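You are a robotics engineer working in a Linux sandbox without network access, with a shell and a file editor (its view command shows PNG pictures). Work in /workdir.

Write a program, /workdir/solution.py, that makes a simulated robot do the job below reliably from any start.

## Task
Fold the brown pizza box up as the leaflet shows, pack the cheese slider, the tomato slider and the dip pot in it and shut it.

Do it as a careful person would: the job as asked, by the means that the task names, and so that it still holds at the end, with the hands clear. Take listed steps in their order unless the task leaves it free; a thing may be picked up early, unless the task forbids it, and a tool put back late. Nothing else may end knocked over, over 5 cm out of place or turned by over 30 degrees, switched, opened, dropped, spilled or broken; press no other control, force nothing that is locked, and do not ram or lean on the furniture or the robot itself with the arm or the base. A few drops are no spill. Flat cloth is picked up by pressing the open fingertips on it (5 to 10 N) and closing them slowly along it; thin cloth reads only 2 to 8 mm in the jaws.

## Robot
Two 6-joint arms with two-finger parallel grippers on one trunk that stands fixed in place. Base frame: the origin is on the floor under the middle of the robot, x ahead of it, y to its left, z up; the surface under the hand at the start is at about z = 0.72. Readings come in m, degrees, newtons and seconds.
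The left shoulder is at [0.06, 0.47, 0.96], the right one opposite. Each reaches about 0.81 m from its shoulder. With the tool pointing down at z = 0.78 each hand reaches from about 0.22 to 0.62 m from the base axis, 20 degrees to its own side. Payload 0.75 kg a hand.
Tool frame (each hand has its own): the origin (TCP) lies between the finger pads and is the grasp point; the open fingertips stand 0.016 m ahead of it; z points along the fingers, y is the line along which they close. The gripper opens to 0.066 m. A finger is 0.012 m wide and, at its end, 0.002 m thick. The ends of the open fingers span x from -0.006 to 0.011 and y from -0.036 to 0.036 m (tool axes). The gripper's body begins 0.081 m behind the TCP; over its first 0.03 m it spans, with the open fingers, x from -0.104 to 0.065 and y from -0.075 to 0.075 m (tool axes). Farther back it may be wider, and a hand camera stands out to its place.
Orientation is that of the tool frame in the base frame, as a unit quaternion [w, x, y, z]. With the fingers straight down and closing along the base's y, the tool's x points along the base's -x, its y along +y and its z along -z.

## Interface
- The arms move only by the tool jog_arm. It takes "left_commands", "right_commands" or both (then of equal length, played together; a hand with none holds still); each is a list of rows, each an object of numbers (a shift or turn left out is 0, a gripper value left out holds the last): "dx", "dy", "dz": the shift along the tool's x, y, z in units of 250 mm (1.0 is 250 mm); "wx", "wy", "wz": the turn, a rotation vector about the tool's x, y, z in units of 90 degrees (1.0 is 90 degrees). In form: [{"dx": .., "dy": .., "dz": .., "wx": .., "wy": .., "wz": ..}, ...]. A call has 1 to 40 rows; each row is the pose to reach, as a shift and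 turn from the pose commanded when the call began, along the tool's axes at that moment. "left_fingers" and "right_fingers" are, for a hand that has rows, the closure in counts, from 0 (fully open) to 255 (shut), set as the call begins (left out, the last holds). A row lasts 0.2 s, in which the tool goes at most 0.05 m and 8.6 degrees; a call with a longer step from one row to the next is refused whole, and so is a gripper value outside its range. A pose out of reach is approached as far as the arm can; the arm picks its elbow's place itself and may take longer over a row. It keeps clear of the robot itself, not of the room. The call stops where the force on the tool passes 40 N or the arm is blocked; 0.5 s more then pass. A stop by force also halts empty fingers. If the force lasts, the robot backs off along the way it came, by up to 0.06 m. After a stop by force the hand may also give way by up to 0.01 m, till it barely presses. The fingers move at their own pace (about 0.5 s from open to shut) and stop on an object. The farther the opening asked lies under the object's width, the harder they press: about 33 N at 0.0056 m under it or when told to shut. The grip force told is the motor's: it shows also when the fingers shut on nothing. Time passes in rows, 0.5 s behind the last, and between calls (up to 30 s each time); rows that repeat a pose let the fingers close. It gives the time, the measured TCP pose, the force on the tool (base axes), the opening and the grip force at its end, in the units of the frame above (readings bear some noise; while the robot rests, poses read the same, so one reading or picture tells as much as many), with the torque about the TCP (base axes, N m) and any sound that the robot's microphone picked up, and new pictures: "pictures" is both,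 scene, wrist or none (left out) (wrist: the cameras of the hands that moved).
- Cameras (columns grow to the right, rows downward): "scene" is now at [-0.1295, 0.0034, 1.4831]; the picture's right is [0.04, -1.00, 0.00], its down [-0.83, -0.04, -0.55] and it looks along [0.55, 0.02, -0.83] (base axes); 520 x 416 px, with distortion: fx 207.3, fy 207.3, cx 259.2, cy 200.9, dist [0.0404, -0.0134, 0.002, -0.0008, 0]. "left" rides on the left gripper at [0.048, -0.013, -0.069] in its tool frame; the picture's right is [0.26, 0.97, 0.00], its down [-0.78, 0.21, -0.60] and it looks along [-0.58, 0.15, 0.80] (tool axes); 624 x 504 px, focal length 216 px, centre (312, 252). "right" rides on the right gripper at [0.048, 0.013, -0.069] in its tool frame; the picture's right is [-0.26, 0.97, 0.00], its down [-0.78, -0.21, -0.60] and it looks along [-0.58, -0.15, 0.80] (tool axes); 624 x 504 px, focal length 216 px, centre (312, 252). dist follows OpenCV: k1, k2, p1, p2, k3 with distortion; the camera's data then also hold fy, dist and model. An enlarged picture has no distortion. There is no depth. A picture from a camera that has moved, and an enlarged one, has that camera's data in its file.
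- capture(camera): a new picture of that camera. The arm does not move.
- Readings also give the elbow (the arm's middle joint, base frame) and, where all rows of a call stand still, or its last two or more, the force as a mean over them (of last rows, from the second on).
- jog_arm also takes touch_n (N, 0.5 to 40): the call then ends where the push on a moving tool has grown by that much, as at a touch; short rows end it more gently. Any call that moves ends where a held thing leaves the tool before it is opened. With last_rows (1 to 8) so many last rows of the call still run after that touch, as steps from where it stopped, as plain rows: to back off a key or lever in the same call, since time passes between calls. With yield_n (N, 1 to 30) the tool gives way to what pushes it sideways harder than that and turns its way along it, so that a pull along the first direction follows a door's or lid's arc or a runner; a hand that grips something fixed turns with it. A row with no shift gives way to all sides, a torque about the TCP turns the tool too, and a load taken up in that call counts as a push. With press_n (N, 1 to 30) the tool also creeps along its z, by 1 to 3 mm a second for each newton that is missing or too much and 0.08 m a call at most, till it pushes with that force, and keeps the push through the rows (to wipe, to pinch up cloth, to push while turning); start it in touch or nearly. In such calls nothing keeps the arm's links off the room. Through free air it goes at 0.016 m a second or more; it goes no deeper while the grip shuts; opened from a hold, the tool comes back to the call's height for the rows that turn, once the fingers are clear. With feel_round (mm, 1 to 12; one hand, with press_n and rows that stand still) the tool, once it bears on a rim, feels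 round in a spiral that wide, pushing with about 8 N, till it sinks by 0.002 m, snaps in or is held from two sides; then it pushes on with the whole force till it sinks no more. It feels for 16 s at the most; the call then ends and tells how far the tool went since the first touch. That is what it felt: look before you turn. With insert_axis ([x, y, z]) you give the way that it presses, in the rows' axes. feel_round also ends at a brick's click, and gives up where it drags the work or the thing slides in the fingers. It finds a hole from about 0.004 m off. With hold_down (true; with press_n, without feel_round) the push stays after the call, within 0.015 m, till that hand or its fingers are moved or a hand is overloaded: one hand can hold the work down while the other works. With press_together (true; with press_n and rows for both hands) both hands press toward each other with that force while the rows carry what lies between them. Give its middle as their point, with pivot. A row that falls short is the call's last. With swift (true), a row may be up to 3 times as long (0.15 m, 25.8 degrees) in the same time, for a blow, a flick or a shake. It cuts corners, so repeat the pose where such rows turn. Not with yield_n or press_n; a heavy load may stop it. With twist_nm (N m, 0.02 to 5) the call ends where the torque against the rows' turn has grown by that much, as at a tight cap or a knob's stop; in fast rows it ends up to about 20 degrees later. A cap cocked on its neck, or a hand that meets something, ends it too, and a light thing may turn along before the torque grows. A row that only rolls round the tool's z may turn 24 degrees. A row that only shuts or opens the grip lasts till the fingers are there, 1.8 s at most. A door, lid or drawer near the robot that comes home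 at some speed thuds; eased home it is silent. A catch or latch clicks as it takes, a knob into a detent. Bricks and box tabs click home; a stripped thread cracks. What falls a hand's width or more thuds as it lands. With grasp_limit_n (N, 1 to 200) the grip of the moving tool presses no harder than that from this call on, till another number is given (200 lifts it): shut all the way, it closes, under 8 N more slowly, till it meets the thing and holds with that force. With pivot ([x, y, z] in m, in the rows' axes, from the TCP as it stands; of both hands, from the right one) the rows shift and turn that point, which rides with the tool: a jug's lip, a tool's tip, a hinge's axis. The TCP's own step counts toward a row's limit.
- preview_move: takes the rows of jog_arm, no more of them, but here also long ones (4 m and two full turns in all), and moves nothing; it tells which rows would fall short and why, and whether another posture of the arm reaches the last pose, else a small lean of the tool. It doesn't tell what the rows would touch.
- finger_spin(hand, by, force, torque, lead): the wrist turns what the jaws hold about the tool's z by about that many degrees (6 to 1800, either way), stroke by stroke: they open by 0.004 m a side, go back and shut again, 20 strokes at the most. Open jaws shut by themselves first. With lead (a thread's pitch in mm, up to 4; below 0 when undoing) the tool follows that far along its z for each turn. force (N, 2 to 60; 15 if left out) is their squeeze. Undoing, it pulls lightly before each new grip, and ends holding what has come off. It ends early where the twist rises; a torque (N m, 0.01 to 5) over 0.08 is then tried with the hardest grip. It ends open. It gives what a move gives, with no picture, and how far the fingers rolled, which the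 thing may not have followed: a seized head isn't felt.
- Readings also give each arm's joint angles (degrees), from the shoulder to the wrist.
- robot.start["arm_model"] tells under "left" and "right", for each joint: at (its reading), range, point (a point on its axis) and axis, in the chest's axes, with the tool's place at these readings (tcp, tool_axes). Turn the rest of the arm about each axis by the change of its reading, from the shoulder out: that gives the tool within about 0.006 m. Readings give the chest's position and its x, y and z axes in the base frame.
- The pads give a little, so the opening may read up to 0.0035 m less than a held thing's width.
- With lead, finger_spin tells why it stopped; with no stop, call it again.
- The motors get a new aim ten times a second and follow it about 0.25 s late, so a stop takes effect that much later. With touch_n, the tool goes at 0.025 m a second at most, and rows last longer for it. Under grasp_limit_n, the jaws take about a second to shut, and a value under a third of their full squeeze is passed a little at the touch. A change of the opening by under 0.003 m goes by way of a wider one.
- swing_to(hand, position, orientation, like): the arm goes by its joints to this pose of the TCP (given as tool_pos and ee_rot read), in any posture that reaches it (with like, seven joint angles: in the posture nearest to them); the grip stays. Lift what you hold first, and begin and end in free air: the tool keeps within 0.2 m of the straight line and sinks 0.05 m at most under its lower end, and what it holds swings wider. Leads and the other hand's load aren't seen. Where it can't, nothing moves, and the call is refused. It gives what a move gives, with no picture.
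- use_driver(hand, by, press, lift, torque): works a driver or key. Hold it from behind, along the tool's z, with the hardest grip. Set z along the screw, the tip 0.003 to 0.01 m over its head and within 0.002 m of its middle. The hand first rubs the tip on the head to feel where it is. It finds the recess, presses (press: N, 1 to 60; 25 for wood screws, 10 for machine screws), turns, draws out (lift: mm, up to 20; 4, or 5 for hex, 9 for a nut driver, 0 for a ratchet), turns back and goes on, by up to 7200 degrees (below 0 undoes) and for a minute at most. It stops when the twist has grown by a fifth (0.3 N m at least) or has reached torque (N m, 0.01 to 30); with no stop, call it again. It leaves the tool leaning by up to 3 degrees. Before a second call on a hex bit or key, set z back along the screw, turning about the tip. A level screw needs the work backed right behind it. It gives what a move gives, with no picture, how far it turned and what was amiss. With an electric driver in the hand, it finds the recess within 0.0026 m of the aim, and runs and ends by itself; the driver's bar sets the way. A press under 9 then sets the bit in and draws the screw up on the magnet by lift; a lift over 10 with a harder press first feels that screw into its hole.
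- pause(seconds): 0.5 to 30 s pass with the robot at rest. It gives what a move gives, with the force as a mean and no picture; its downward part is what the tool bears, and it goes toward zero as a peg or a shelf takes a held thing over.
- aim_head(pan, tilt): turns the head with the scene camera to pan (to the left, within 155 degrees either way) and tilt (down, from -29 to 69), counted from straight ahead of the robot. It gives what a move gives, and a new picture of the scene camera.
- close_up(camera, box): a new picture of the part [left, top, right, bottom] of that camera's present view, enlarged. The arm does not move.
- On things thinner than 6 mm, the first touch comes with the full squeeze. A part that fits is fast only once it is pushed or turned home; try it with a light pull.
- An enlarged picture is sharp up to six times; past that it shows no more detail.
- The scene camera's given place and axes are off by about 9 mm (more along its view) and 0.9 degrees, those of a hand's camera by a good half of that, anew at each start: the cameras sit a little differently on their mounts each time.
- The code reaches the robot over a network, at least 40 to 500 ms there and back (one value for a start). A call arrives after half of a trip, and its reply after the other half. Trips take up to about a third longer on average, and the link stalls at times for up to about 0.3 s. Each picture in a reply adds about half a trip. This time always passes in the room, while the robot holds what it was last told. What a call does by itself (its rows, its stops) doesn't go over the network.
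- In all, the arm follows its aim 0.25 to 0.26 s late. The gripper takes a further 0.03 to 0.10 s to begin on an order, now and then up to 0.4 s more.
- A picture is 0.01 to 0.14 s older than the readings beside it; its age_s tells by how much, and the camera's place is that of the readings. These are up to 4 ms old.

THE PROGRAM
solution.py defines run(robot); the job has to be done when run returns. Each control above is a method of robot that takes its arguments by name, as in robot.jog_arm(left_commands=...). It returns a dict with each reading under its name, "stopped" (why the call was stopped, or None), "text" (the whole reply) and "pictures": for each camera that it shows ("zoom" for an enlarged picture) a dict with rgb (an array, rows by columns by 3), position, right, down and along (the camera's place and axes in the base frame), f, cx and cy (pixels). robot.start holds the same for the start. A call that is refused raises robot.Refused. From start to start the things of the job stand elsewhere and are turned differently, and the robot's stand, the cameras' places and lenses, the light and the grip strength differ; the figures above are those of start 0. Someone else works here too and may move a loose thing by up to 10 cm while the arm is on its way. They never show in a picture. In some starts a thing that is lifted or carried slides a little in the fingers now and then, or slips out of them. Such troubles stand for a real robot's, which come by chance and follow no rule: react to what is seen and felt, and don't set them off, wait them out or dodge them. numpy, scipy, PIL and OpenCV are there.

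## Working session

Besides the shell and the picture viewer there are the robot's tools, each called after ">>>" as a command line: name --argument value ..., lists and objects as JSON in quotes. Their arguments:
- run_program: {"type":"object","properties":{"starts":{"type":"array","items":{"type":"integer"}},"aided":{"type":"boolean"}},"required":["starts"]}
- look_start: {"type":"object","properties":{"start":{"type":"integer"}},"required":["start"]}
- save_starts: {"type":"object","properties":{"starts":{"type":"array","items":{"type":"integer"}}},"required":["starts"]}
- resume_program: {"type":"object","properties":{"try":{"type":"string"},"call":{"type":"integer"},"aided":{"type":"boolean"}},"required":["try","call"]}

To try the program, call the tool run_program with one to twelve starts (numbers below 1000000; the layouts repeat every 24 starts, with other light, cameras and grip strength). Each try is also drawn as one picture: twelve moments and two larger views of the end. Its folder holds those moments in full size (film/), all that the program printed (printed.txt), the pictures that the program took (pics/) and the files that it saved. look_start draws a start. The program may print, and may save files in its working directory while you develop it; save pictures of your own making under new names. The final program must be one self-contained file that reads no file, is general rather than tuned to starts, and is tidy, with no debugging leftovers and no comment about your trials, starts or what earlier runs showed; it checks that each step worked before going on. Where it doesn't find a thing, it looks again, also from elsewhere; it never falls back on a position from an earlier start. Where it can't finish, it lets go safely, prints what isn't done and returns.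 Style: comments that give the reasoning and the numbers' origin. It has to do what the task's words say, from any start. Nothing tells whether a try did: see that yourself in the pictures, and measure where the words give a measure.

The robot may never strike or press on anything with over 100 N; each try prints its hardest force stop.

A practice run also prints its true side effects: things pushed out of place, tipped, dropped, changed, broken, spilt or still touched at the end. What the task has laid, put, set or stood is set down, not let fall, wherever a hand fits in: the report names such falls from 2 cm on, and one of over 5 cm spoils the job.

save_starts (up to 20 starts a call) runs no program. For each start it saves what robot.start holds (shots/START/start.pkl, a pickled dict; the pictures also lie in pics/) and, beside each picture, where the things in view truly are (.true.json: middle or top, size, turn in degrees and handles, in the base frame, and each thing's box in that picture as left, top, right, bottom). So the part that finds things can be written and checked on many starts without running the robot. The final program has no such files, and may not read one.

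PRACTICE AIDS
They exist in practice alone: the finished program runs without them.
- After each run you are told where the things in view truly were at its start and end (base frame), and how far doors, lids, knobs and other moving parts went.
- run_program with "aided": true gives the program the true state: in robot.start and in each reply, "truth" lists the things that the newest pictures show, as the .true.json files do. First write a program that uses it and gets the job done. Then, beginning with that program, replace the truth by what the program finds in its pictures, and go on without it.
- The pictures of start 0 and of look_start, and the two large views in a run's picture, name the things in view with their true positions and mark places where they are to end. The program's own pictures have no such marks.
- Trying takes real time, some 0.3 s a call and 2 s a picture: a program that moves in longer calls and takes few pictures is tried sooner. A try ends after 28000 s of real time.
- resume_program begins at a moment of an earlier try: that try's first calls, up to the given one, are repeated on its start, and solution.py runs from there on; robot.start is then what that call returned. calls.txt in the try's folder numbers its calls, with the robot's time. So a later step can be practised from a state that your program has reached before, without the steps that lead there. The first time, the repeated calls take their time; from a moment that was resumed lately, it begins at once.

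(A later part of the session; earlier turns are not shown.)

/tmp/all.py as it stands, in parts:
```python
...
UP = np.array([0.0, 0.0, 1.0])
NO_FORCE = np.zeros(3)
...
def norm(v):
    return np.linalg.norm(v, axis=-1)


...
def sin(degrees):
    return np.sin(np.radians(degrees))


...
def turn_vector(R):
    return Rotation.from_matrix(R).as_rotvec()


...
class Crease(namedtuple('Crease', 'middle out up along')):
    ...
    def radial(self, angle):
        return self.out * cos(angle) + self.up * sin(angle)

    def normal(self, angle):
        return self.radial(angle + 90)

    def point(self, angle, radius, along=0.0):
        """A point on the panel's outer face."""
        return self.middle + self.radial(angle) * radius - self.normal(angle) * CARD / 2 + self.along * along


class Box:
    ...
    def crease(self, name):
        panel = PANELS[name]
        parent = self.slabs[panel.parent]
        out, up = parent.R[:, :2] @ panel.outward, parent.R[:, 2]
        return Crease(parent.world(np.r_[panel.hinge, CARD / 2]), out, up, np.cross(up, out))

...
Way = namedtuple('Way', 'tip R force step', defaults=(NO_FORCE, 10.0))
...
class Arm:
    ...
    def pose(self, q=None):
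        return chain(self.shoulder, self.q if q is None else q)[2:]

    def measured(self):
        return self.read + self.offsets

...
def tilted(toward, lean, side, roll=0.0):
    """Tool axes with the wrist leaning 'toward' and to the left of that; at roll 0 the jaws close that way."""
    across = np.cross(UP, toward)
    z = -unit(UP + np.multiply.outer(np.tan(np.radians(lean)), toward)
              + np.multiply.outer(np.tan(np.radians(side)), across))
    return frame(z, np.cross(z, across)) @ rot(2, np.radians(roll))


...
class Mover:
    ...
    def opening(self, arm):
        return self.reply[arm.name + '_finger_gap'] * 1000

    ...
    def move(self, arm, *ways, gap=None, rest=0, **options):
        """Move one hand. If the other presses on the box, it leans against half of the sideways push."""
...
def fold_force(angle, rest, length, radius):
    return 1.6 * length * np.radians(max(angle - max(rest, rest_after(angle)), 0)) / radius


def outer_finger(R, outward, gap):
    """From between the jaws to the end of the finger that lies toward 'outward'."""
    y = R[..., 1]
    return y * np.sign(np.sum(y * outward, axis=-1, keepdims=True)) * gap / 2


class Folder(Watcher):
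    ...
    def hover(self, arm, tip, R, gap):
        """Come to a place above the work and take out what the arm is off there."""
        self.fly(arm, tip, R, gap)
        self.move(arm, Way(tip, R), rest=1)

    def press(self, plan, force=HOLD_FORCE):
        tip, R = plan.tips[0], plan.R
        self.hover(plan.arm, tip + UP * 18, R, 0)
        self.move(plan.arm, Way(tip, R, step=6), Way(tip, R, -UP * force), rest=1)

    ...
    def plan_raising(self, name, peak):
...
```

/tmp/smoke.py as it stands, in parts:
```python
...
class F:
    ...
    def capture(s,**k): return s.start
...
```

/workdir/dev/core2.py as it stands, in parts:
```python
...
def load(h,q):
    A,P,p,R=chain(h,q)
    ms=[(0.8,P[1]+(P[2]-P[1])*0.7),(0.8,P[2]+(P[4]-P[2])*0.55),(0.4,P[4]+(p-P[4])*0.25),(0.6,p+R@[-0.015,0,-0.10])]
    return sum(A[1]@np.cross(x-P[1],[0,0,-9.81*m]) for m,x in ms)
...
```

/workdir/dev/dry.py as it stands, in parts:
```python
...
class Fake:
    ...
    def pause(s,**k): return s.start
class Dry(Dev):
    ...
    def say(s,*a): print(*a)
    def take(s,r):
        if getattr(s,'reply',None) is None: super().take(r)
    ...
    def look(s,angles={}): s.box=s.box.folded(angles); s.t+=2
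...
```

```bash
cd /workdir; cat src/f_fold.py dev/harness.py dev/t1.py dev/mk.py dev/dry.py dev/rec.py dev/load.py
```

```text
# ---------------------------------------------------------------- folding
# Measured on this card: a crease bent to some angle springs back to 0.64 of what that exceeds 15 degrees,
# and resists with about 1.6 N mm a radian for each mm of its length.

HOLD_FORCE = 20.0       # on the base: with the finger's friction enough for the folds, and well under the 40 N stop
EDGE_PUSH = 15.0        # on a flat panel's edge: well over the joints' friction, well under what the holder bears
FOLD_GAP = 40.0


def rest_after(peak):
    return 0.64 * max(peak - 15, 0)


def peak_for(rest):
    return rest / 0.64 + 15


def fold_force(angle, rest, length, radius):
    return 1.6 * length * np.radians(max(angle - max(rest, rest_after(angle)), 0)) / radius


def outer_finger(R, outward, gap):
    """From between the jaws to the end of the finger that lies toward 'outward'."""
    y = R[..., 1]
    return y * np.sign(np.sum(y * outward, axis=-1, keepdims=True)) * gap / 2


class Folder(Watcher):
    """The folds. One hand presses the box on the table, the other works."""

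    def pressing_plans(self, arm, spots, boxes, keep=300):
        """Ways to press with the shut fingers on one of the spots."""
        n = 900
        lean, side = self.rng.uniform(-46, 46, (2, n))
        R = tilted(np.array([1.0, 0, 0]), lean, side, self.rng.uniform(-180, 180, n))
        tips = np.array(spots)[self.rng.integers(len(spots), size=n)] + np.outer(resting_height(R), UP)
        tilt = np.degrees(np.arccos(-R[:, 2, 2]))
        flat = [name for name in PANELS if all(box.axes(name)[2, 2] > 0.99 for box in boxes)]
        return self.rate(arm, R, tips[:, None], 0, boxes, flat, 0.1 * tilt + np.maximum(tilt - 42, 0), keep)

    def team(self, options):
        """Of several (worker's plans, holder's plans), the best pair."""
        score, work, hold = max((self.pair(*option) for option in options), key=lambda found: found[0])
        self.note('team', score, work, hold)
        if score < 0:
            raise GiveUp('there is no room for both hands')
        return work, hold

    def hover(self, arm, tip, R, gap):
        """Come to a place above the work and take out what the arm is off there."""
        self.fly(arm, tip, R, gap)
        self.move(arm, Way(tip, R), rest=1)

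    def press(self, plan, force=HOLD_FORCE):
        tip, R = plan.tips[0], plan.R
        self.hover(plan.arm, tip + UP * 18, R, 0)
        self.move(plan.arm, Way(tip, R, step=6), Way(tip, R, -UP * force), rest=1)

    def lift_off(self, arm, height=30):
        tip, R = arm.pose(arm.measured())
        self.move(arm, Way(tip, R), Way(tip + UP * height, R))

    def slide_to(self, place, arms):
        """Drag the box under pressing fingers, which grip the card better than the table does."""
        start, end = self.box, self.box.moved(place)
        spots = [(u, v) for u in (-65, 0, 65) for v in (-70, 0, 70)]
        if len(arms) == 1:
            plans = self.pressing_plans(arms[0], [start.at(*spot) for spot in spots], [start])[:1]
        else:
            plans = self.team([[self.pressing_plans(arm, [start.at(s * u, s * v)], [start], 40)
                                for arm, s in zip(arms, (1, -1))] for u, v in ((65, 75), (0, 80), (-30, 80))])
        for plan in plans:
            self.press(plan, 14)
        under = {plan.arm: (plan.tips[0] - start.at(0, 0, 0)) @ start.axes().T for plan in plans}
        aims = {plan.arm: plan.tips[0] for plan in plans}
        for pull in (5, 8, 11):
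            left = {arm: (end.at(*spot) - arm.pose(arm.measured())[0]) * [1, 1, 0] for arm, spot in under.items()}
            if max(norm(d) for d in left.values()) < 5:
                break
            count = int(max(norm(end.at(*under[arm]) - aims[arm]) for arm in under) / 10) + 3
            paths = {}
            for plan in plans:
                goal, d = end.at(*under[plan.arm]), left[plan.arm]
                force = pull * d / max(norm(d), 5) - UP * 14
                paths[plan.arm] = [(plan.arm.solve(tip, plan.R), force)
                                   for tip in [*np.linspace(aims[plan.arm], goal, count), goal]]
                aims[plan.arm] = goal
            self.play(paths)
        paths = {}
        for arm in under:
            arm.q = arm.measured()
            tip, R = arm.pose()
            paths[arm] = self.straight(arm, [Way(tip, R), Way(tip + UP * 40, R)])
        self.play(paths)
        self.box = end

    def edge_stroke(self, name, R, along, start, peak):
        """Where the outer finger's end goes to raise a panel: angle, place and force for each step.

        Flat card offers no gap to get under, so the finger pushes on its edge and takes it up by friction.
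        As the panel rises its edge rides 12 mm up the finger, and from there the finger's end pushes on its face.
        """
        crease, reach = self.box.crease(name), PANELS[name].reach
        ramp = np.degrees(np.arctan2(R[..., 2] @ -crease.out, -R[..., 2, 2])) - 6
        down_finger = -(np.multiply.outer(cos(ramp), UP) + np.multiply.outer(sin(ramp), crease.out))
        steps = []
        for angle in np.linspace(start, peak, int((peak - start) / 6) + 2):
            edge = crease.point(angle, reach, along)
            depth = np.interp(angle, [25, 60], [0, 12]) if start < 8 else min(edge[2] - TABLE - 2, 12)
            tip = np.where((angle < 90 - ramp)[..., None], edge + depth * down_finger,
                           crease.point(angle, reach - depth, along))
            push = np.interp(angle, [25, 55], [EDGE_PUSH if start < 8 else 6, 0])
            force = (0.8 * fold_force(angle, start, 176, reach - depth) * crease.normal(angle)
                     - push * crease.radial(angle))
            steps.append((angle, tip - outer_finger(R, crease.out, FOLD_GAP), force))
        return steps

    def raising_frames(self, crease, n=250):
        """The open hand leaning 18 degrees away from the panel, so that the finger's face is a steep ramp."""
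        lean, side = self.rng.uniform(10, 28, n), self.rng.uniform(-32, 32, n)
        return (tilted(crease.out, lean, side, self.rng.choice([0, 180], n)),
                0.5 * abs(lean - 18) + 0.2 * abs(side))

    def plan_raising(self, name, peak):
        box, crease = self.box, self.box.crease(name)
        angles = np.linspace(0, peak, 5)
        boxes = [box.folded({name: angle}) for angle in angles]
        options = []
        for along in (-50, 0, 50):
            R, cost = self.raising_frames(crease)
            steps = self.edge_stroke(name, R, along, 0, peak)
            tips = np.stack([steps[k][1] for k in np.linspace(0, len(steps) - 1, 5).astype(int)], 1)
            tips[:, 0] += crease.out * 8
            spots = [crease.middle + crease.along * (along + aside) - crease.out * inward + UP * CARD / 2
                     for aside in (-20, 0, 20) for inward in (100, 120, 140, 155)]
            options += [(self.rate(arm, R, tips, FOLD_GAP, boxes, [name], cost + abs(along) / 25),
                         self.pressing_plans(self.other(arm), spots, boxes[::2])) for arm in self.arms]
        return self.team(options)

    def engage_edge(self, arm, R, first, outward, flat):
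        """Bring the finger down beside the edge, onto the table if the panel is flat, and up to it."""
        _, tip, force = first
        tip = tip + UP * 4.9 * abs(R[2, 0])
        self.hover(arm, tip + outward * 8 + UP * 12, R, FOLD_GAP)
        down = -UP * 3 * flat
        self.move(arm, Way(tip + outward * 7, R, down, 5), Way(tip, R, down, 4), Way(tip, R, force + down), rest=1)

    def raise_panel(self, name, rest, slack, dwell=0):
        """Fold a panel up from the table and past its place, until it stays within 'slack' of 'rest'."""
        peak = peak_for(rest)
        work, hold = self.plan_raising(name, peak)
        arm, R = work.arm, work.R
        along = (work.tips[-1] - self.box.crease(name).middle) @ self.box.crease(name).along
        self.press(hold)
        for _ in range(4):
            crease, start = self.box.crease(name), self.box.angles[name]
            steps = self.edge_stroke(name, R, along, start, peak)
            self.engage_edge(arm, R, steps[0], crease.out, start < 8)
            self.trace(arm, name, [Way(tip, R, force) for _, tip, force in steps])
            if dwell:
                self.take(self.robot.pause(seconds=dwell))
            back = [tip for angle, tip, _ in steps if angle > rest_after(peak) - 20][::-3]
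            self.move(arm, *[Way(tip, R, step=20) for tip in back[1:]], Way(back[-1] - R[:, 2] * 50, R, step=20))
            self.look({name: rest_after(peak)})
            now = self.box.angles[name]
            if now > rest - slack:
                self.lift_off(hold.arm)
                return
            if now > rest / 2:
                peak += min((rest - now) / 0.64, 15)
        raise GiveUp(f'the {name} does not stay up')

    def ear_stroke(self, name, R, start, peak):
        """Where the shut fingers go to push an ear round: angle, place and force for each step.

        They start high and near the crease, which needs least room, and end low and far out, where the
        growing force leans the side wall over least.
        """
        crease = self.box.crease(name)
        corners = np.array([(x, y, 0) for x in (-4.9, 4.9) for y in (-2, 2)])
        flanks = np.array([(x, y, -1) for x in (-0.36, 0.2) for y in (-0.45, 0.45)])
        steps = []
        for angle in np.linspace(start - 14, peak, int((peak - start) / 9) + 3):
            radius, height = np.interp(angle, [30, 110], [32, 44]), np.interp(angle, [30, 110], [36, 20])
            normal, on_face = crease.normal(angle), crease.point(angle, radius)
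            on_face = on_face + crease.along * (TABLE + height - on_face[2]) / crease.along[2]
            # Stand off by as much as the tapering fingers reach toward the ear below its top edge.
            reach = np.maximum((normal @ R @ corners.T).max(-1),
                               (normal @ R @ (corners + flanks * (56 - height)).T).max(-1))
            steps.append((angle, on_face - np.multiply.outer(reach, normal),
                          0.8 * fold_force(angle, start, 51, radius) * normal))
        return steps

    def turn_ear(self, name, rest=86):
        box, peak, n = self.box, peak_for(rest), 400
        u, v = np.sign(PANELS[name].hinge)
        lean, side = self.rng.uniform(-32, 32, (2, n))
        R = tilted(box.crease(name).normal(130) * -1, lean + 10, side, self.rng.uniform(-180, 180, n))
        steps = self.ear_stroke(name, R, box.angles[name], peak)
        steps = [steps[k] for k in np.linspace(0, len(steps) - 1, 6).astype(int)]
        boxes = [box.folded({name: angle}) for angle, _, _ in steps]
        spots = [box.at(a, b) for a in (-40, 0, 40, 75, 115) for b in (-40, 0, 40, 70)
                 if np.hypot(a - 75 * u, b - 70 * v) > 115]
        work, hold = self.team([(self.rate(arm, R, np.stack([tip for _, tip, _ in steps], 1), 0, boxes, [name],
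                                           0.2 * np.hypot(lean, side)),
                                 self.pressing_plans(self.other(arm), spots, boxes[::5])) for arm in self.arms])
        arm, R = work.arm, work.R
        self.press(hold)
        for _ in range(4):
            steps = self.ear_stroke(name, R, self.box.angles[name], peak)
            self.hover(arm, steps[0][1] + UP * 50, R, 0)
            self.trace(arm, name, [Way(tip, R, force) for _, tip, force in steps])
            back = [tip for angle, tip, _ in steps if angle > rest - 25][::-2]
            self.move(arm, *[Way(tip, R, step=20) for tip in back[1:]], Way(back[-1] + UP * 70, R, step=20))
            self.look({name: rest_after(peak)})
            now = self.box.angles[name]
            if now > rest - 7:
                self.lift_off(hold.arm)
                return
            if now > rest / 2:
                peak += min((rest - now) / 0.64, 15)
        raise GiveUp(f'the {name} does not stay in')


import pickle, time
np.set_printoptions(precision=1, suppress=True, linewidth=200)
TRUE={'left side':'side-','right side':'side+','left front ear':'front ear-','right front ear':'front ear+','left back ear':'back ear-','right back ear':'back ear+','left lid wing':'wing-','right lid wing':'wing+','lid flap':'flap'}
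SHORT=lambda k:''.join(w[0] for w in k.split()).upper()+k[-1]*(k[-1] in'+-')
class Counter:
    def __init__(s,robot,n=0): s._r=robot; s.start=robot.start; s.Refused=robot.Refused; s.n=n; s.known={}; s.fresh={}
    def __getattr__(s,k):
        f=getattr(s._r,k)
        def g(**a):
            r=f(**a); s.n+=1; s.learn(r); return r
        return g
    def learn(s,r):
        s.last=r.get('truth')
        for t in r.get('truth') or []:
            k=t['name'].replace('brown pizza box','').strip() or 'base'; k=TRUE.get(k,k); s.known[k]=s.fresh[k]=t
def true_box(fresh,box):
    ang={k:t['now'] for k,t in fresh.items() if 'now' in t and k in PANELS}; b=box.folded(ang); P=[];Q=[]
    for k,t in fresh.items():
        if k=='base': P.append(b.at(0,0,1.5,'base')); Q.append(t['centre'])
        elif k in PANELS and k in('side+','side-','front wall','back wall','lid','flap'): P.append(b.crease(k).middle); Q.append(t['pivot'])
    if len(P)<3: return b,None
    P=np.array(P);Q=np.array(Q)*1000+[0,0,.5]; p=P[:,:2]-P[:,:2].mean(0); q=Q[:,:2]-Q[:,:2].mean(0)
    a=np.arctan2(np.sum(p[:,0]*q[:,1]-p[:,1]*q[:,0]),np.sum(p*q)); R=rot(2,a)[:2,:2]
    return b.moved(np.r_[Q[:,:2].mean(0)+R@(b.place[:2]-P[:,:2].mean(0)),b.place[2]+np.degrees(a)]),abs(Q[:,2]-P[:,2]).max()
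def known_things(T):
    o={}
    for k in('cheese slider','tomato slider','dip pot'):
        if k in T: c=np.array(T[k]['centre'])*1000; o[k]=Slab([(28*cos(a),28*sin(a)) for a in range(0,360,45)],46,t=np.r_[c[:2],TABLE])
    if 'pizza box leaflet' in T: c=np.array(T['pizza box leaflet']['centre'])*1000; yaw=T['pizza box leaflet']['yaw']
    else: c=np.array([420,-500,853.]); yaw=-135
    R=rot(2,np.radians(yaw))@rot(0,np.radians(54)); o['leaflet']=Slab(rectangle(-210,210,-164,164),2,R,c)
    return o
class Dev(TOP):
    def __init__(s,robot,state=None):
        s.log=open('log.txt','w'); s.rec=[]; s.shots=[]; s.shift=np.zeros(3); s.fine=False
        super().__init__(Counter(robot)); s.robot.learn(robot.start)
        if state:
            for arm,d in zip(s.arms,state['arms']): arm.__dict__.update(d)
            s.box=Box(*state['box']); s.robot.n=state['n']; s.things={k:Slab(*v) for k,v in state['things'].items()}
            s.__dict__.update(state['more']); s.scene=View(state['scene'],None,None); s.scene.R,s.scene.eye=s.camera(s.scene,s.errors)
    def say(s,*a): print(s.robot.n,*a,file=s.log,flush=True)
    def save(s,name):
        v=s.scene; R,e=v.told
        pickle.dump(dict(arms=[a.__dict__ for a in s.arms],box=(s.box.place,s.box.ground,s.box.angles),n=s.robot.n,things={k:(t.corners,t.thickness,t.R,t.t) for k,t in s.things.items()},
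            more={k:getattr(s,k) for k in('errors','shift','items') if hasattr(s,k)},scene=dict(right=R[:,0],down=R[:,1],along=R[:,2],position=e/1000,f=v.focal[0],cx=v.centre[0],cy=v.centre[1],dist=v.lens,rgb=None)),open(f'state_{name}.pkl','wb'))
        s.say('STATE',name,'t=%.0f'%s.reply.get('t',0))
    def take(s,r):
        for l in r['text'].split('\n'):
            if getattr(s,'reply',None) is not None and l and not l.startswith(('t:','left_','right_','chest','head pan','left joints allow','right joints allow','stops so far','picture','scene','left:','right:','truth','zoom')): s.say('|',l[:220])
        return super().take(r)
    def play(s,paths,gaps=None,**k):
        ok=super().play(paths,gaps,**k)
        for a in paths: s.rec.append((s.robot.n,a.name,a.q,a.measured(),a.sliding,a.force,np.array(s.reply[a.name+'_wrist_force']),a.sent,a.offsets))
        pickle.dump(s.rec,open('rec.pkl','wb')); return ok
    def view(s,picture,arm=None):
        v=super().view(picture,arm)
        s.shots.append(dict(n=s.robot.n,arm=arm and arm.name,pic={k:x for k,x in picture.items() if k!='rgb'},read=[a.read for a in s.arms],gaps=[a.gap for a in s.arms],errors=s.errors,box=s.box and (s.box.place,s.box.ground,s.box.angles),truth=s.robot.last))
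        pickle.dump(s.shots,open('shots.pkl','wb')); return v
    def note(s,what,*a):
        if what=='team':
            sc,w,h=a
            if w is None: s.say('team none'); return
            d=lambda p:f"{p.arm.name[0]} {p.score:.0f} at {s.local(p.tips[0])[:2].round()} z {(s.box.axes()@p.R[:,2])[:2].round(2).tolist()} q {np.degrees(p.q[0]).round()}"
            s.say(f'team {sc:.0f} apart {arm_to_arm(w.balls[:,None],h.balls).min():.0f}:',d(w),'|',d(h))
        else: s.say(what,*a)
    def local(s,p): return s.box.axes()@(p-s.box.at(0,0,0))
    def show(s,arm,tag=''):
        p=arm.pose(arm.measured())[0]; A=s.box.axes()
        s.say(' ',tag,arm.name[0],'tip',s.local(p),'err',A@(p-arm.pose()[0]),'ff',A@arm.force,'F',A@s.reply[arm.name+'_wrist_force'],'gap %.1f'%s.opening(arm))
    def tell(s,tag=''):
        b,dz=true_box(s.robot.fresh,s.box)
        s.say('   T',tag,b.place+s.shift,'' if dz is None or dz<2.5 else f'dz {dz:.0f}',' '.join(f"{SHORT(k)}={t['now']:.0f}" for k,t in sorted(s.robot.fresh.items()) if abs(t.get('now',0))>0.5))
        return b
    def peek(s,tag='',cam='scene'):
        s.robot.fresh={}; s.robot.capture(camera=cam); return s.tell(tag)
    def trace(s,arm,name,ways):
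        if not s.fine: s.move(arm,*ways,rest=1); s.show(arm,name); return
        s.show(arm,'start')
        for k in range(0,len(ways),s.fine):
            s.move(arm,*ways[k:k+s.fine]); s.show(arm,name); s.peek()
    def look(s,angles={}):
        s.box=s.box.folded(angles); s.robot.fresh={}
        for a in s.arms: s.hand_view(a)
        s.zoom_view(s.box.at(0,0,20,'base') if s.box.ground=='base' else s.box.at(-200,0))
        b=s.tell('look'); s.box=b.moved(b.place+s.shift)
    def begin(s):
        s.scene=s.view(s.robot.start['pictures']['scene']); s.box=find_blank(s.scene); s.things=known_things(s.robot.known)
        s.say('found',s.box.place); s.robot.fresh={}; share=s.calibrate(); b,_=true_box(s.robot.fresh,s.box); s.shift=s.box.place-b.place
        s.things=known_things(s.robot.known); s.say('cal share %.2f'%share,s.box.place,'off truth',s.shift,list(s.things))
        for e in(s.errors[:12],s.errors[12:24]): s.say(e*np.r_[[57.3]*9,[1]*3])
        s.save('cal')
_init=View.__init__
def _vi(s,p,arm,balls): _init(s,p if p['rgb'] is not None else dict(p,rgb=np.zeros((416,520,3),np.uint8)),arm,balls)
View.__init__=_vi
def AB(a,b,h=45): return np.array([(a+b)/2**.5,(a-b)/2**.5,h])
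def run(robot):
    d=Dev(robot,STATE)
    try: test(d)
    except Exception as e:
        import traceback; d.say(traceback.format_exc()[-900:])
    d.say('END t=%.0f'%d.reply.get('t',0))
def test(d):
    d.begin()
    d.slide_to(AB(85,355),d.arms); d.look(); d.save('placed')
    d.fine=4
    d.raise_panel('side-',79,6,dwell=10); d.save('side1')
    d.raise_panel('side+',79,6,dwell=20); d.save('side2')
    d.fine=0
    d.slide_to(AB(92,405),[d.right]); d.look()
    for e in('front ear+','front ear-','back ear-','back ear+'): d.turn_ear(e)
    d.save('ears')
import sys,glob,pickle,base64,re
# mk.py test.py [state.pkl]
s=''.join(open(f).read() for f in sorted(glob.glob('/workdir/src/[a-y]_*.py')))
top=re.findall(r'^class (\w+)\((?:Watcher|Folder|Packer|Closer|Mover)\)',s,re.M)[-1]
s+=f'TOP={top}\n'+open('/workdir/dev/harness.py').read()+open(sys.argv[1]).read()
if len(sys.argv)>2:
    s+="\nimport base64\nSTATE=pickle.loads(base64.b64decode('%s'))\n"%base64.b64encode(open(sys.argv[2],'rb').read()).decode(); print('resume call',pickle.load(open(sys.argv[2],'rb'))['n'])
else: s+='\nSTATE=None\n'
open('/workdir/solution.py','w').write(s)
# kinematic dry run of solution.py on a layout: dry.py layout
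import sys,os,glob,json
exec(compile(open('/workdir/solution.py').read(),'/workdir/solution.py','exec'))
os.makedirs('/tmp/dry',exist_ok=True); os.chdir('/tmp/dry')
class Fake:
    Refused=RuntimeError
    def __init__(s,n): s.start=pickle.load(open(f'/workdir/shots/{n}/start.pkl','rb'))
    def pause(s,**k): return s.start
class Dry(Dev):
    t=0
    def say(s,*a): print(*a)
    def take(s,r):
        if getattr(s,'reply',None) is None: super().take(r)
    def play(s,paths,gaps=None,**k):
        for a,g in (gaps or {}).items(): a.gap=g
        n=max(map(len,paths.values())); s.t+=0.2*n+0.9
        B={a:a.balls(np.array([q for q,_ in (paths[a]+paths[a][-1:]*n)[:n]] if a in paths else [a.q]*n)) for a in s.arms}
        c=min(clearance(B[a],s.room()).min() for a in paths); m=arm_to_arm(*B.values()).min()
        if not min(c,m)>8: print('   CLOSE room %.0f arms %.0f'%(c,m),[a.name for a in paths],sys._getframe(2).f_code.co_name,sys._getframe(3).f_code.co_name)
        for a,p in paths.items(): a.q,a.force=p[-1]; a.read=a.q
        return True
    def look(s,angles={}): s.box=s.box.folded(angles); s.t+=2
    def show(s,*a): pass
    def peek(s,*a,**k): return s.box
    def save(s,n): print('--',n,'t=%.0f'%s.t,'cpu %.0f'%time.process_time())
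    def hand_view(s,a): pass
    def zoom_view(s,*a): pass
    def begin(s):
        s.box=Box([*np.array(T['brown pizza box']['centre'][:2])*1000,T['brown pizza box']['yaw']-90]); s.things=known_things(T)
        for arm in s.arms:
            for tip,R in s.viewpoints(arm,6): s.fly(arm,tip,R)
            s.park(arm)
        s.save('cal')
for n in map(int,sys.argv[1:]):
    T={}
    for f in glob.glob(f'/workdir/shots/{n}/pics/*.true.json'):
        for t in json.load(open(f))['things']: T.setdefault(t['name'],t)
    print('== layout',n); d=Dry(Fake(n))
    try: test(d)
    except GiveUp as e: print('GIVEUP',e)
import sys
exec(open('/workdir/dev/load.py').read())
R=pickle.load(open(sys.argv[1]+'/rec.pkl','rb')); A={h:Arm(h) for h in('left','right')}
for n,h,q,m,sl,F,f,sent,off in R:
    if int(sys.argv[2])<=n<=int(sys.argv[3]):
        a=A[h]; p=a.pose(m)[0]; qc=a.solve(sent[0]+sent[1]@TIP,sent[1])+off
        print(n,h[0],(p-[0,0,720]).round(),'err',p-a.pose(q)[0],'ff',F.round(),'F',f.round(),'lag*K',(qc-m)*STIFFNESS,'s',''.join('-0+'[int(round(x))+1] for x in sl))
import glob,pickle,json,sys,time
_src=''.join(open(f).read() for f in sorted(glob.glob('/workdir/src/[a-y]_*.py')))
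open('/tmp/all.py','w').write(_src); exec(compile(_src,'/tmp/all.py','exec'))
np.set_printoptions(precision=1,suppress=True,linewidth=170)
from PIL import Image
class Still:
    def __init__(s,n): s.start=pickle.load(open(f'/workdir/shots/{n}/start.pkl','rb'))
def truths(n):
    T={}
    for f in glob.glob(f'/workdir/shots/{n}/pics/*.true.json'):
        for t in json.load(open(f))['things']: T.setdefault(t['name'],t)
    return T
```

View /workdir/start0/pics/000_scene.png

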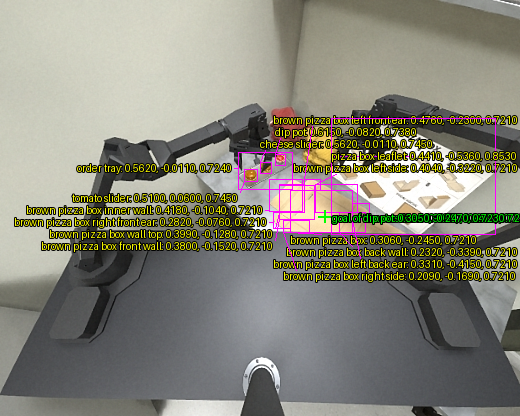

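```bash
cd /workdir; cat runs/022_start1/log.txt | cut -c1-220 | head -70; python3 dev/rec.py runs/022_start1 53 70
```

```text
0 found [ 280. -224.   60.]
39 cal share 0.69 [ 289.6 -213.2   58.9] off truth [1.4 6.1 0.2] ['cheese slider', 'tomato slider', 'dip pot', 'leaflet']
39 [-0.5  0.2  0.5  3.1  1.1  1.3  0.1 -0.6 -0.1  6.8  0.8  0.3]
39 [-0.8 -0.  -0.3  4.4 -0.2  2.4  0.  -0.2 -0.5  4.6  3.9 -4.8]
39 STATE cal t=90
39 team 87 apart 71: l 26 at [65. 75.] z [-0.53, -0.19] q [-65.  55.  72. -41.  31. 104.] | r 30 at [-65. -75.] z [-0.11, -0.02] q [ 35.  26. 126.  -7.  33. -91.]
52    T look [ 326.3 -165.1   38. ]  
52 STATE placed t=119
52 team 76 apart 32: r 21 at [ -50. -140.] z [0.09, 0.21] q [ 20.  29. 121.  26.  32. -40.] | l 25 at [-30.  59.] z [-0.4, -0.36] q [-66.  59.  63. -33.  35. 101.]
59   start r tip [ -51.6 -127.4    6.5] err [-1.6  4.7  1.5] ff [ 0.  15.  -3.1] F [ -2.7 -21.9   8.5] gap 42.9
60 | stopped in row 4 (left hand): the force on the tool passed its limit at 40 N (the readings are from after the stop); the commanded pose is now the measured one
60   side- r tip [ -53.5 -120.5    9. ] err [0. 0. 0.] ff [0. 0. 0.] F [-2.9 -0.4  1.7] gap 40.0
61    T  [ 317.7 -155.9   36.3]  
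62   side- r tip [ -53.1 -112.    29.6] err [-3.1  7.2 -5.5] ff [ 0.   6.7 -3.2] F [ 3.7 -0.3 -2.8] gap 40.0
63    T  [ 317.7 -155.9   36.3]  
64   side- r tip [-49.5 -98.2  40.4] err [ 0.5  3.4 -2.2] ff [-0.   2.6  1.3] F [ 3.4 -0.5 -3.3] gap 40.0
65    T  [ 317.7 -155.9   36.3]  
66   side- r tip [-50.1 -74.8  45.9] err [-0.1  6.2 -2.9] ff [-0.   3.7  0.2] F [ 3.3 -0.8 -3. ] gap 40.0
67    T  [ 317.7 -155.9   36.3]  
68   side- r tip [-52.2 -55.4  43.4] err [-2.2  8.4 -3.5] ff [-0.   4.2 -1.5] F [1.7 0.3 1. ] gap 40.0
69    T  [ 317.7 -155.9   36.3]  
70   side- r tip [-54.3 -42.1  33.7] err [-4.3  6.7 -4.8] ff [-0.   3.8 -3.5] F [-1.4 -0.5  1.9] gap 40.0
71    T  [ 317.8 -155.8   36.3]  
72   side- r tip [-53.9 -39.6  30.9] err [-3.9  6.1 -4.6] ff [-0.   3.6 -4. ] F [-0.9 -0.4  2.5] gap 40.0
73    T  [ 317.8 -155.8   36.3]  
78    T look [ 317.7 -155.9   36.3]  
81   start r tip [-52.6 -95.1   6.6] err [-2.1 37.1  1.8] ff [ 0.  15.  -3.1] F [ 1.4 -5.1 11.1] gap 40.3
82   side- r tip [-59.2 -89.2  15.9] err [-8.6 40.9 -4.9] ff [-0.  14.6 -3.4] F [ 2.8 -0.9 -3.5] gap 40.0
83    T  [ 288.1 -129.1   31. ]  
84   side- r tip [ -54.2 -110.3   30.6] err [-3.6  9.  -4.5] ff [-0.   6.7 -3.3] F [ 3.9 -0.9 -2.3] gap 40.0
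85    T  [ 288.1 -129.1   31. ]  
86   side- r tip [-49.6 -95.9  41.9] err [ 0.9  5.7 -0.7] ff [-0.   2.6  1.3] F [ 4.6 -0.9 -3. ] gap 40.0
87    T  [ 288.2 -129.    31. ]  
88   side- r tip [-51.1 -73.2  46.7] err [-0.5  7.8 -2. ] ff [0.  3.7 0.2] F [ 3.6 -0.4 -3. ] gap 40.0
89    T  [ 288.1 -129.1   31. ]  
90   side- r tip [-52.2 -53.4  45. ] err [-1.7 10.5 -1.9] ff [ 0.   4.2 -1.5] F [ 0.5 -0.6  1.2] gap 40.0
91    T  [ 288.1 -129.1   31. ]  
92   side- r tip [-52.8 -41.1  36. ] err [-2.2  7.7 -2.5] ff [-0.   3.8 -3.5] F [ 0.9 -1.2  1.3] gap 40.0
93    T  [ 288.1 -129.1   31. ]  
94   side- r tip [-53.1 -38.6  32.6] err [-2.5  7.  -2.9] ff [ 0.   3.6 -4. ] F [ 1.2 -0.5  1.7] gap 40.0
95    T  [ 288.1 -129.1   31. ]  
100    T look [ 288.2 -129.    31. ]  
103   start r tip [ -62.4 -100.7    5.9] err [-10.   31.6   1.2] ff [-0. 15. -3.] F [-0.2 -5.5 11.2] gap 40.3
104   side- r tip [-66.5 -96.5  17. ] err [-14.1  33.7  -3.7] ff [ 0.  14.7 -3.4] F [ 3.3 -0.8 -3. ] gap 40.0
105    T  [ 269.5 -101.1   28.6]  
106   side- r tip [ -60.8 -112.2   30.9] err [-8.4  7.3 -4.2] ff [ 0.   6.8 -3.3] F [ 0.5 -0.4 -2.4] gap 40.0
107    T  [ 269.5 -101.1   28.6]  
108   side- r tip [-55.4 -95.9  41.1] err [-3.1  5.8 -1.4] ff [0.  2.6 1.3] F [ 0.5 -1.6 -1.7] gap 40.0
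109    T  [ 269.5 -101.1   28.6]  
110   side- r tip [-57.9 -73.7  46.1] err [-5.5  7.4 -2.6] ff [0.  3.7 0.2] F [-0.7 -0.2 -3.8] gap 40.0
111    T  [ 269.5 -101.1   28.6]  
112   side- r tip [-59.  -56.   43.6] err [-6.6  8.  -3.3] ff [ 0.   4.2 -1.5] F [-2.4 -2.   2.1] gap 40.0
113    T  [ 269.5 -101.1   28.6]  
114   side- r tip [-60.2 -42.3  34.4] err [-7.8  6.6 -4.1] ff [-0.   3.8 -3.5] F [-2.5 -1.4  1.1] gap 40.0
115    T  [ 269.5 -101.1   28.6]  
116   side- r tip [-60.1 -40.4  30.8] err [-7.7  5.4 -4.7] ff [-0.   3.6 -4. ] F [-2.7 -0.6  3.1] gap 40.0
117    T  [ 269.5 -101.1   28.6]  
122    T look [ 269.5 -101.1   28.6]  
125   start r tip [ -57.1 -118.6    5.9] err [-3.9 13.8  1.2] ff [-0. 15. -3.] F [ -1.5 -14.7   1.9] gap 41.9
126   side- r tip [ -58.2 -115.9   18. ] err [-5.  14.4 -2.8] ff [-0.  14.7 -3.4] F [ 5.8 -9.3 -4.6] gap 41.6
127    T  [269.9 -71.9  37.1]  S+=1 S-=10
128   side- r tip [ -59.3 -114.    30.9] err [-6.1  5.6 -4.2] ff [-0.   6.8 -3.3] F [-0.7 -0.7 -2.9] gap 40.0
129    T  [270.9 -73.3  36.9]  S+=1
130   side- r tip [-57.2 -96.3  40.7] err [-4.   5.4 -1.9] ff [0.  2.6 1.3] F [-1.4 -0.8 -3.7] gap 40.0
131    T  [270.9 -73.3  36.9]  S+=1
132   side- r tip [-59.1 -74.5  45.5] err [-5.9  6.8 -3.2] ff [0.  3.7 0.2] F [-0.8 -1.6 -1.6] gap 40.0
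133    T  [270.9 -73.3  36.9]  S+=1
134   side- r tip [-58.1 -60.5  44.4] err [-4.9  3.6 -2.5] ff [-0.   4.2 -1.5] F [-3.8 -5.5  1.9] gap 40.0
135    T  [270.9 -73.3  36.9]  S+=1
136   side- r tip [-56.7 -56.1  35.9] err [-3.5 -7.  -2.6] ff [-0.   3.8 -3.5] F [ -8.1 -16.   10.9] gap 40.0
53 r [ 296. -349.  338.] err [-3.8  3.4 -2.4] ff [0. 0. 0.] F [-1. -1. -3.] lag*K [-1.4 -0.1 -4.5  0.3  0.3 -0.2] s ---+++
54 l [ 270. -135.   23.] err [ 3.2  2.1 -1.1] ff [0. 0. 0.] F [-3.  6.  2.] lag*K [-0.9 -0.2  0.2  0.7 -0.8 -0.3] s -+-++-
55 l [ 270. -135.   23.] err [ 3.   2.6 -1.1] ff [0. 0. 0.] F [ 2. -4. -3.] lag*K [-0.7 -6.6  1.3  0.3 -0.4 -0.1] s --++--
56 l [ 268. -136.    5.] err [ 1.   0.9 -1.2] ff [  0.   0. -20.] F [ 1. -3. 15.] lag*K [-0.3  9.7 10.9  0.7  1.   0. ] s -++++0
57 r [ 380. -305.   19.] err [6.6 1.1 2.1] ff [0. 0. 0.] F [0. 0. 2.] lag*K [-0.   1.2  5.5  0.5 -0.6  0. ] s -+++-+
58 r [ 373. -307.   17.] err [-0.5 -0.8 -0. ] ff [0. 0. 0.] F [ 4.  1. -2.] lag*K [ 0.6 -2.8  0.4  0.1 -0.   0. ] s +-++-+
59 r [ 364. -297.    6.] err [-4.2  2.8  1.5] ff [-9. 12. -3.] F [ 11. -19.   8.] lag*K [ 6.9  4.7  2.1  1.9  2.1 -0.1] s ++++++
59 l [ 269. -137.    4.] err [ 2.3  0.6 -1.4] ff [  5.  -6. -20.] F [-7.  8. 17.] lag*K [ 2.4  6.7  6.   0.5 -0.7  0.1] s +--0-+
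60 r [ 358. -293.    9.] err [0. 0. 0.] ff [0. 0. 0.] F [-2. -2.  2.] lag*K [-0.   0.1 -0.   0.   0.   0. ] s +-+-++
60 l [ 271. -139.    8.] err [0. 0. 0.] ff [0. 0. 0.] F [-1. -1.  1.] lag*K [-0.  -0.1  0.2 -0.  -0.1  0. ] s +--0-+
62 r [ 353. -286.   30.] err [-6.9  3.8 -5.5] ff [-4.  5. -3.] F [ 3.  2. -3.] lag*K [ 0.4 -5.6  2.2 -0.1  0.   0.2] s --+--+
64 r [ 348. -273.   40.] err [-1.6  3.  -2.2] ff [-2.  2.  1.] F [ 3.  2. -3.] lag*K [ 1.  -5.4  1.9  0.2  0.4  0.2] s +-+-0+
66 r [ 333. -255.   46.] err [-3.9  4.8 -2.9] ff [-2.  3.  0.] F [ 3.  1. -3.] lag*K [ 1.1 -5.9  2.7  0.3 -0.1  0.1] s +-+--+
68 r [ 319. -241.   43.] err [-6.9  5.3 -3.5] ff [-3.  3. -2.] F [1. 1. 1.] lag*K [ 1.   0.6 -0.4  0.1  0.9  0.3] s ++++-+
70 r [ 309. -232.   34.] err [-7.5  2.6 -4.8] ff [-2.  3. -4.] F [-1. -1.  2.] lag*K [ 1.1 -0.5  0.8  0.4  0.2  0.2] s ++++-+
```

```bash
cd /workdir; python3 - <<'E'
import pickle
S=pickle.load(open('runs/022_start1/shots.pkl','rb'))
for t in S[-1]['truth'][:8]: print(t)
s=pickle.load(open('shots/1/start.pkl','rb')); print(s.keys())
E
cat runs/022_start1/printed.txt | tail -30
```

```text
{'name': 'brown pizza box', 'centre': [0.269, -0.079, 0.721], 'size': [0.193, 0.183, 0.003], 'yaw': 127.0, 'tilt': 0, 'foot_top_z': [0.72, 0.723]}
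{'name': 'cheese slider', 'centre': [0.559, 0.112, 0.745], 'size': [0.055, 0.055, 0.042], 'yaw': 142.0, 'tilt': 0, 'foot_top_z': [0.724, 0.766]}
{'name': 'brown pizza box inside', 'top': [0.268, -0.08, 0.723], 'size': [0.166, 0.146], 'yaw': 127.0}
{'name': 'tomato slider', 'centre': [0.505, 0.043, 0.745], 'size': [0.055, 0.055, 0.042], 'yaw': -178.0, 'tilt': 0, 'foot_top_z': [0.724, 0.766]}
{'name': 'dip pot', 'centre': [0.612, 0.182, 0.738], 'size': [0.052, 0.052, 0.028], 'yaw': 142.0, 'tilt': 0, 'foot_top_z': [0.724, 0.752]}
{'name': 'brown pizza box left side', 'centre': [0.344, -0.178, 0.722], 'moves': 'turns', 'axis': [-0.8, -0.6, 0.0], 'pivot': [0.327, -0.156, 0.721], 'now': 0.0, 'shut_open': [90.0, 0.0]}
{'name': 'brown pizza box back wall', 'centre': [0.174, -0.15, 0.722], 'moves': 'turns', 'axis': [-0.6, 0.8, 0.0], 'pivot': [0.196, -0.133, 0.721], 'now': 0.0, 'shut_open': [90.0, 0.0]}
{'name': 'brown pizza box left back ear', 'centre': [0.249, -0.248, 0.722], 'handles': [[0.224, -0.253, 0.722]], 'moves': 'turns', 'axis': [-0.6, 0.8, 0.0], 'pivot': [0.273, -0.231, 0.722], 'now': 0.3, 'shut_open': [90.0, 0.0]}
dict_keys(['stopped', 'text', 't', 'left_tool_pos', 'left_ee_rot', 'left_wrist_force', 'left_moment', 'left_finger_gap', 'left_grip_force', 'left_joint angles', 'left_elbow', 'right_tool_pos', 'right_ee_rot', 'right_wrist_force', 'right_moment', 'right_finger_gap', 'right_grip_force', 'right_joint angles', 'right_elbow', 'chest position', 'chest axes', 'head pan, tilt', 'pictures', 'arm_model'])
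```

```bash
cd /workdir; cat > dev/t2.py <<'E'
def test(d):
    name='side-'; work,hold=d.plan_raising(name,138); arm=work.arm; d.press(hold,18)
    for lean,N,P,top in((3,7,6,14),(10,7,6,14),(-4,7,6,14),(3,4,6,14),(3,11,6,14),(3,7,6,42)):
        cr=d.box.crease(name); al=-45; gap=40
        R=min((tilted(cr.out,np.array(lean),np.array(0.),r) for r in(0.,180.)),key=lambda R:norm(turn_vector(R.T@work.R)))
        off=outer_finger(R,cr.out,gap); P0=lambda a,r=55.2:cr.point(a,r,al)-off
        def rep(tag):
            d.robot.fresh={}; d.robot.capture(camera='scene'); t=d.robot.fresh.get(name,{}).get('now',-99)
            p,Rm=arm.pose(arm.measured()); f=p+outer_finger(Rm,cr.out,gap)-cr.middle
            d.say(tag,'r %.1f z %.1f'%(f@cr.out,f[2]+1.5),'true %.1f edge z %.1f'%(t,55.2*sin(t)),'dgap %.2f'%(d.opening(arm)-g0),'grip %.1f'%d.reply[arm.name+'_grip_force'],'F',np.array([cr.out,cr.along,UP])@d.reply[arm.name+'_wrist_force'])
        d.say('== lean',lean,'N',N)
        d.hover(arm,P0(0,62)+UP*12,R,gap); g0=d.opening(arm)
        d.move(arm,Way(P0(0,61),R,NO_FORCE,5),Way(P0(0,61),R,-UP*P),rest=1); rep('table')
        d.move(arm,Way(P0(0),R,-UP*P,3),Way(P0(0),R,-UP*P-cr.out*N),rest=1); rep('edge')
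        for a in np.arange(0,top+1,4.66):
            d.move(arm,Way(P0(a),R,-cr.radial(a)*N+cr.normal(a)*fold_force(a,0,176,55))); rep('up %.0f'%a)
        d.take(d.robot.pause(seconds=4)); rep('pause')
        d.move(arm,Way(P0(top/3),R,-cr.out*3),Way(P0(top/3,66),R),Way(P0(0,66)+UP*25,R)); d.look()
E
python3 dev/mk.py dev/t2.py runs/022_start1/state_placed.pkl; python3 dev/dry.py 2>&1 | tail -3
```

```text
resume call 52
```

>>> resume_program --try "022_start1" --call 52 --aided true

```text
start 1: the program crashed; ended at 121 s after 0 calls; force stops 0; side effects: none; picture: runs/023_start1/film.png
truly, at the start (base frame, m): brown pizza box middle [0.288, -0.219, 0.721], turned 149.0 degrees; cheese slider middle [0.539, 0.097, 0.745], turned 143.0 degrees; brown pizza box inside top [0.287, -0.221, 0.723], turned 149.0 degrees; tomato slider middle [0.487, 0.027, 0.745], turned -177.0 degrees; dip pot middle [0.592, 0.168, 0.738], turned 143.0 degrees; brown pizza box front wall middle [0.35, -0.118, 0.721], turned to -0.0 degrees (shut 90.0, open 0.0); brown pizza box left front ear middle [0.455, -0.184, 0.721], turned to -0.0 degrees (shut 90.0, open 0.0); brown pizza box left side middle [0.394, -0.284, 0.721], turned to 0.0 degrees (shut 90.0, open 0.0); brown pizza box wall top middle [0.366, -0.091, 0.721], turned to -0.0 degrees (shut 90.0, open 0.0); brown pizza box inner wall middle [0.382, -0.065, 0.721], turned to -0.0 degrees (shut 90.0, open 0.0); brown pizza box right front ear middle [0.243, -0.055, 0.721], turned to -0.0 degrees (shut 90.0, open 0.0); order tray middle [0.539, 0.097, 0.724], turned 143.0 degrees; brown pizza box back wall middle [0.226, -0.321, 0.721], turned to -0.0 degrees (shut 90.0, open 0.0); brown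 pizza box right side middle [0.182, -0.155, 0.721], turned to 0.0 degrees (shut 90.0, open 0.0); brown pizza box left back ear middle [0.333, -0.384, 0.721], turned to 0.0 degrees (shut 90.0, open 0.0); pizza box leaflet middle [0.407, -0.51, 0.853], turned -131.0 degrees
truly, at the end (base frame, m): brown pizza box middle [0.325, -0.171, 0.721], turned 128.0 degrees; cheese slider middle [0.551, 0.104, 0.745], turned 144.0 degrees; brown pizza box inside top [0.323, -0.172, 0.723], turned 128.0 degrees; tomato slider middle [0.499, 0.033, 0.745], turned -176.0 degrees; dip pot middle [0.602, 0.174, 0.738], turned 144.0 degrees; brown pizza box right front ear middle [0.342, -0.001, 0.722], turned to 0.5 degrees (shut 90.0, open 0.0); brown pizza box front wall middle [0.419, -0.099, 0.722], turned to 0.3 degrees (shut 90.0, open 0.0); brown pizza box left back ear middle [0.307, -0.341, 0.722], turned to 0.3 degrees (shut 90.0, open 0.0); brown pizza box back wall middle [0.23, -0.244, 0.722], turned to 0.0 degrees (shut 90.0, open 0.0); brown pizza box wall top middle [0.444, -0.08, 0.722], turned to -0.1 degrees (shut 90.0, open 0.0); brown pizza box left side middle [0.4, -0.27, 0.722], turned to 0.3 degrees (shut 90.0, open 0.0); brown pizza box right side middle [0.249, -0.073, 0.722], turned to 0.4 degrees (shut 90.0, open 0.0); brown pizza box inner wall middle [0.468, -0.061, 0.722], turned to -0.1 degrees (shut 90.0, open 0.0); brown pizza box left lid wing middle [0.206, -0.406, 0.722], turned to 0.1 degrees (shut 90.0, open 0.0); brown pizza box lid middle [0.14, -0.314, 0.722], turned to -0.0 degrees (shut 90.0, open 0.0); brown pizza box left front ear middle [0.493, -0.198, 0.722], turned to 0.4 degrees (shut 90.0, open 0.0)
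truly, parts that move: brown pizza box front wall turns from 90 (shut) to 0 (open) degrees: -0 at the start, -0 to 0.3 on the way, 0.3 at the end; brown pizza box left front ear turns from 90 (shut) to 0 (open) degrees: -0 at the start, -0 to 0.4 on the way, 0.4 at the end; brown pizza box left side turns from 90 (shut) to 0 (open) degrees: 0 at the start, 0 to 0.3 on the way, 0.3 at the end; brown pizza box wall top turns from 90 (shut) to 0 (open) degrees: -0 at the start, -0.1 to -0 on the way, -0.1 at the end; brown pizza box inner wall turns from 90 (shut) to 0 (open) degrees: -0 at the start, -0.1 to -0 on the way, -0.1 at the end; brown pizza box right front ear turns from 90 (shut) to 0 (open) degrees: -0 at the start, -0 to 0.5 on the way, 0.5 at the end; brown pizza box back wall turns from 90 (shut) to 0 (open) degrees: -0 at the start, -0 to 0.1 on the way, 0 at the end; brown pizza box right side turns from 90 (shut) to 0 (open) degrees: 0 at the start, 0 to 0.4 on the way, 0.4 at the end
Traceback (most recent call last):
  File "solution.py", line 1182, in run
    d=Dev(robot,STATE)
  File "solution.py", line 1121, in __init__
    super().__init__(Counter(robot)); s.robot.learn(robot.start)
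    ~~~~~~~~~~~~~~~~^^^^^^^^^^^^^^^^
  File "solution.py", line 747, in __init__
    (R, eye), (p, tool) = View(robot.start['pictures'][arm.name], arm, None).told, self.tool_reading(arm)
                               ~~~~~~~~~~~~~~~~~~~~~~~^^^^^^^^^^
KeyError: 'left'
```

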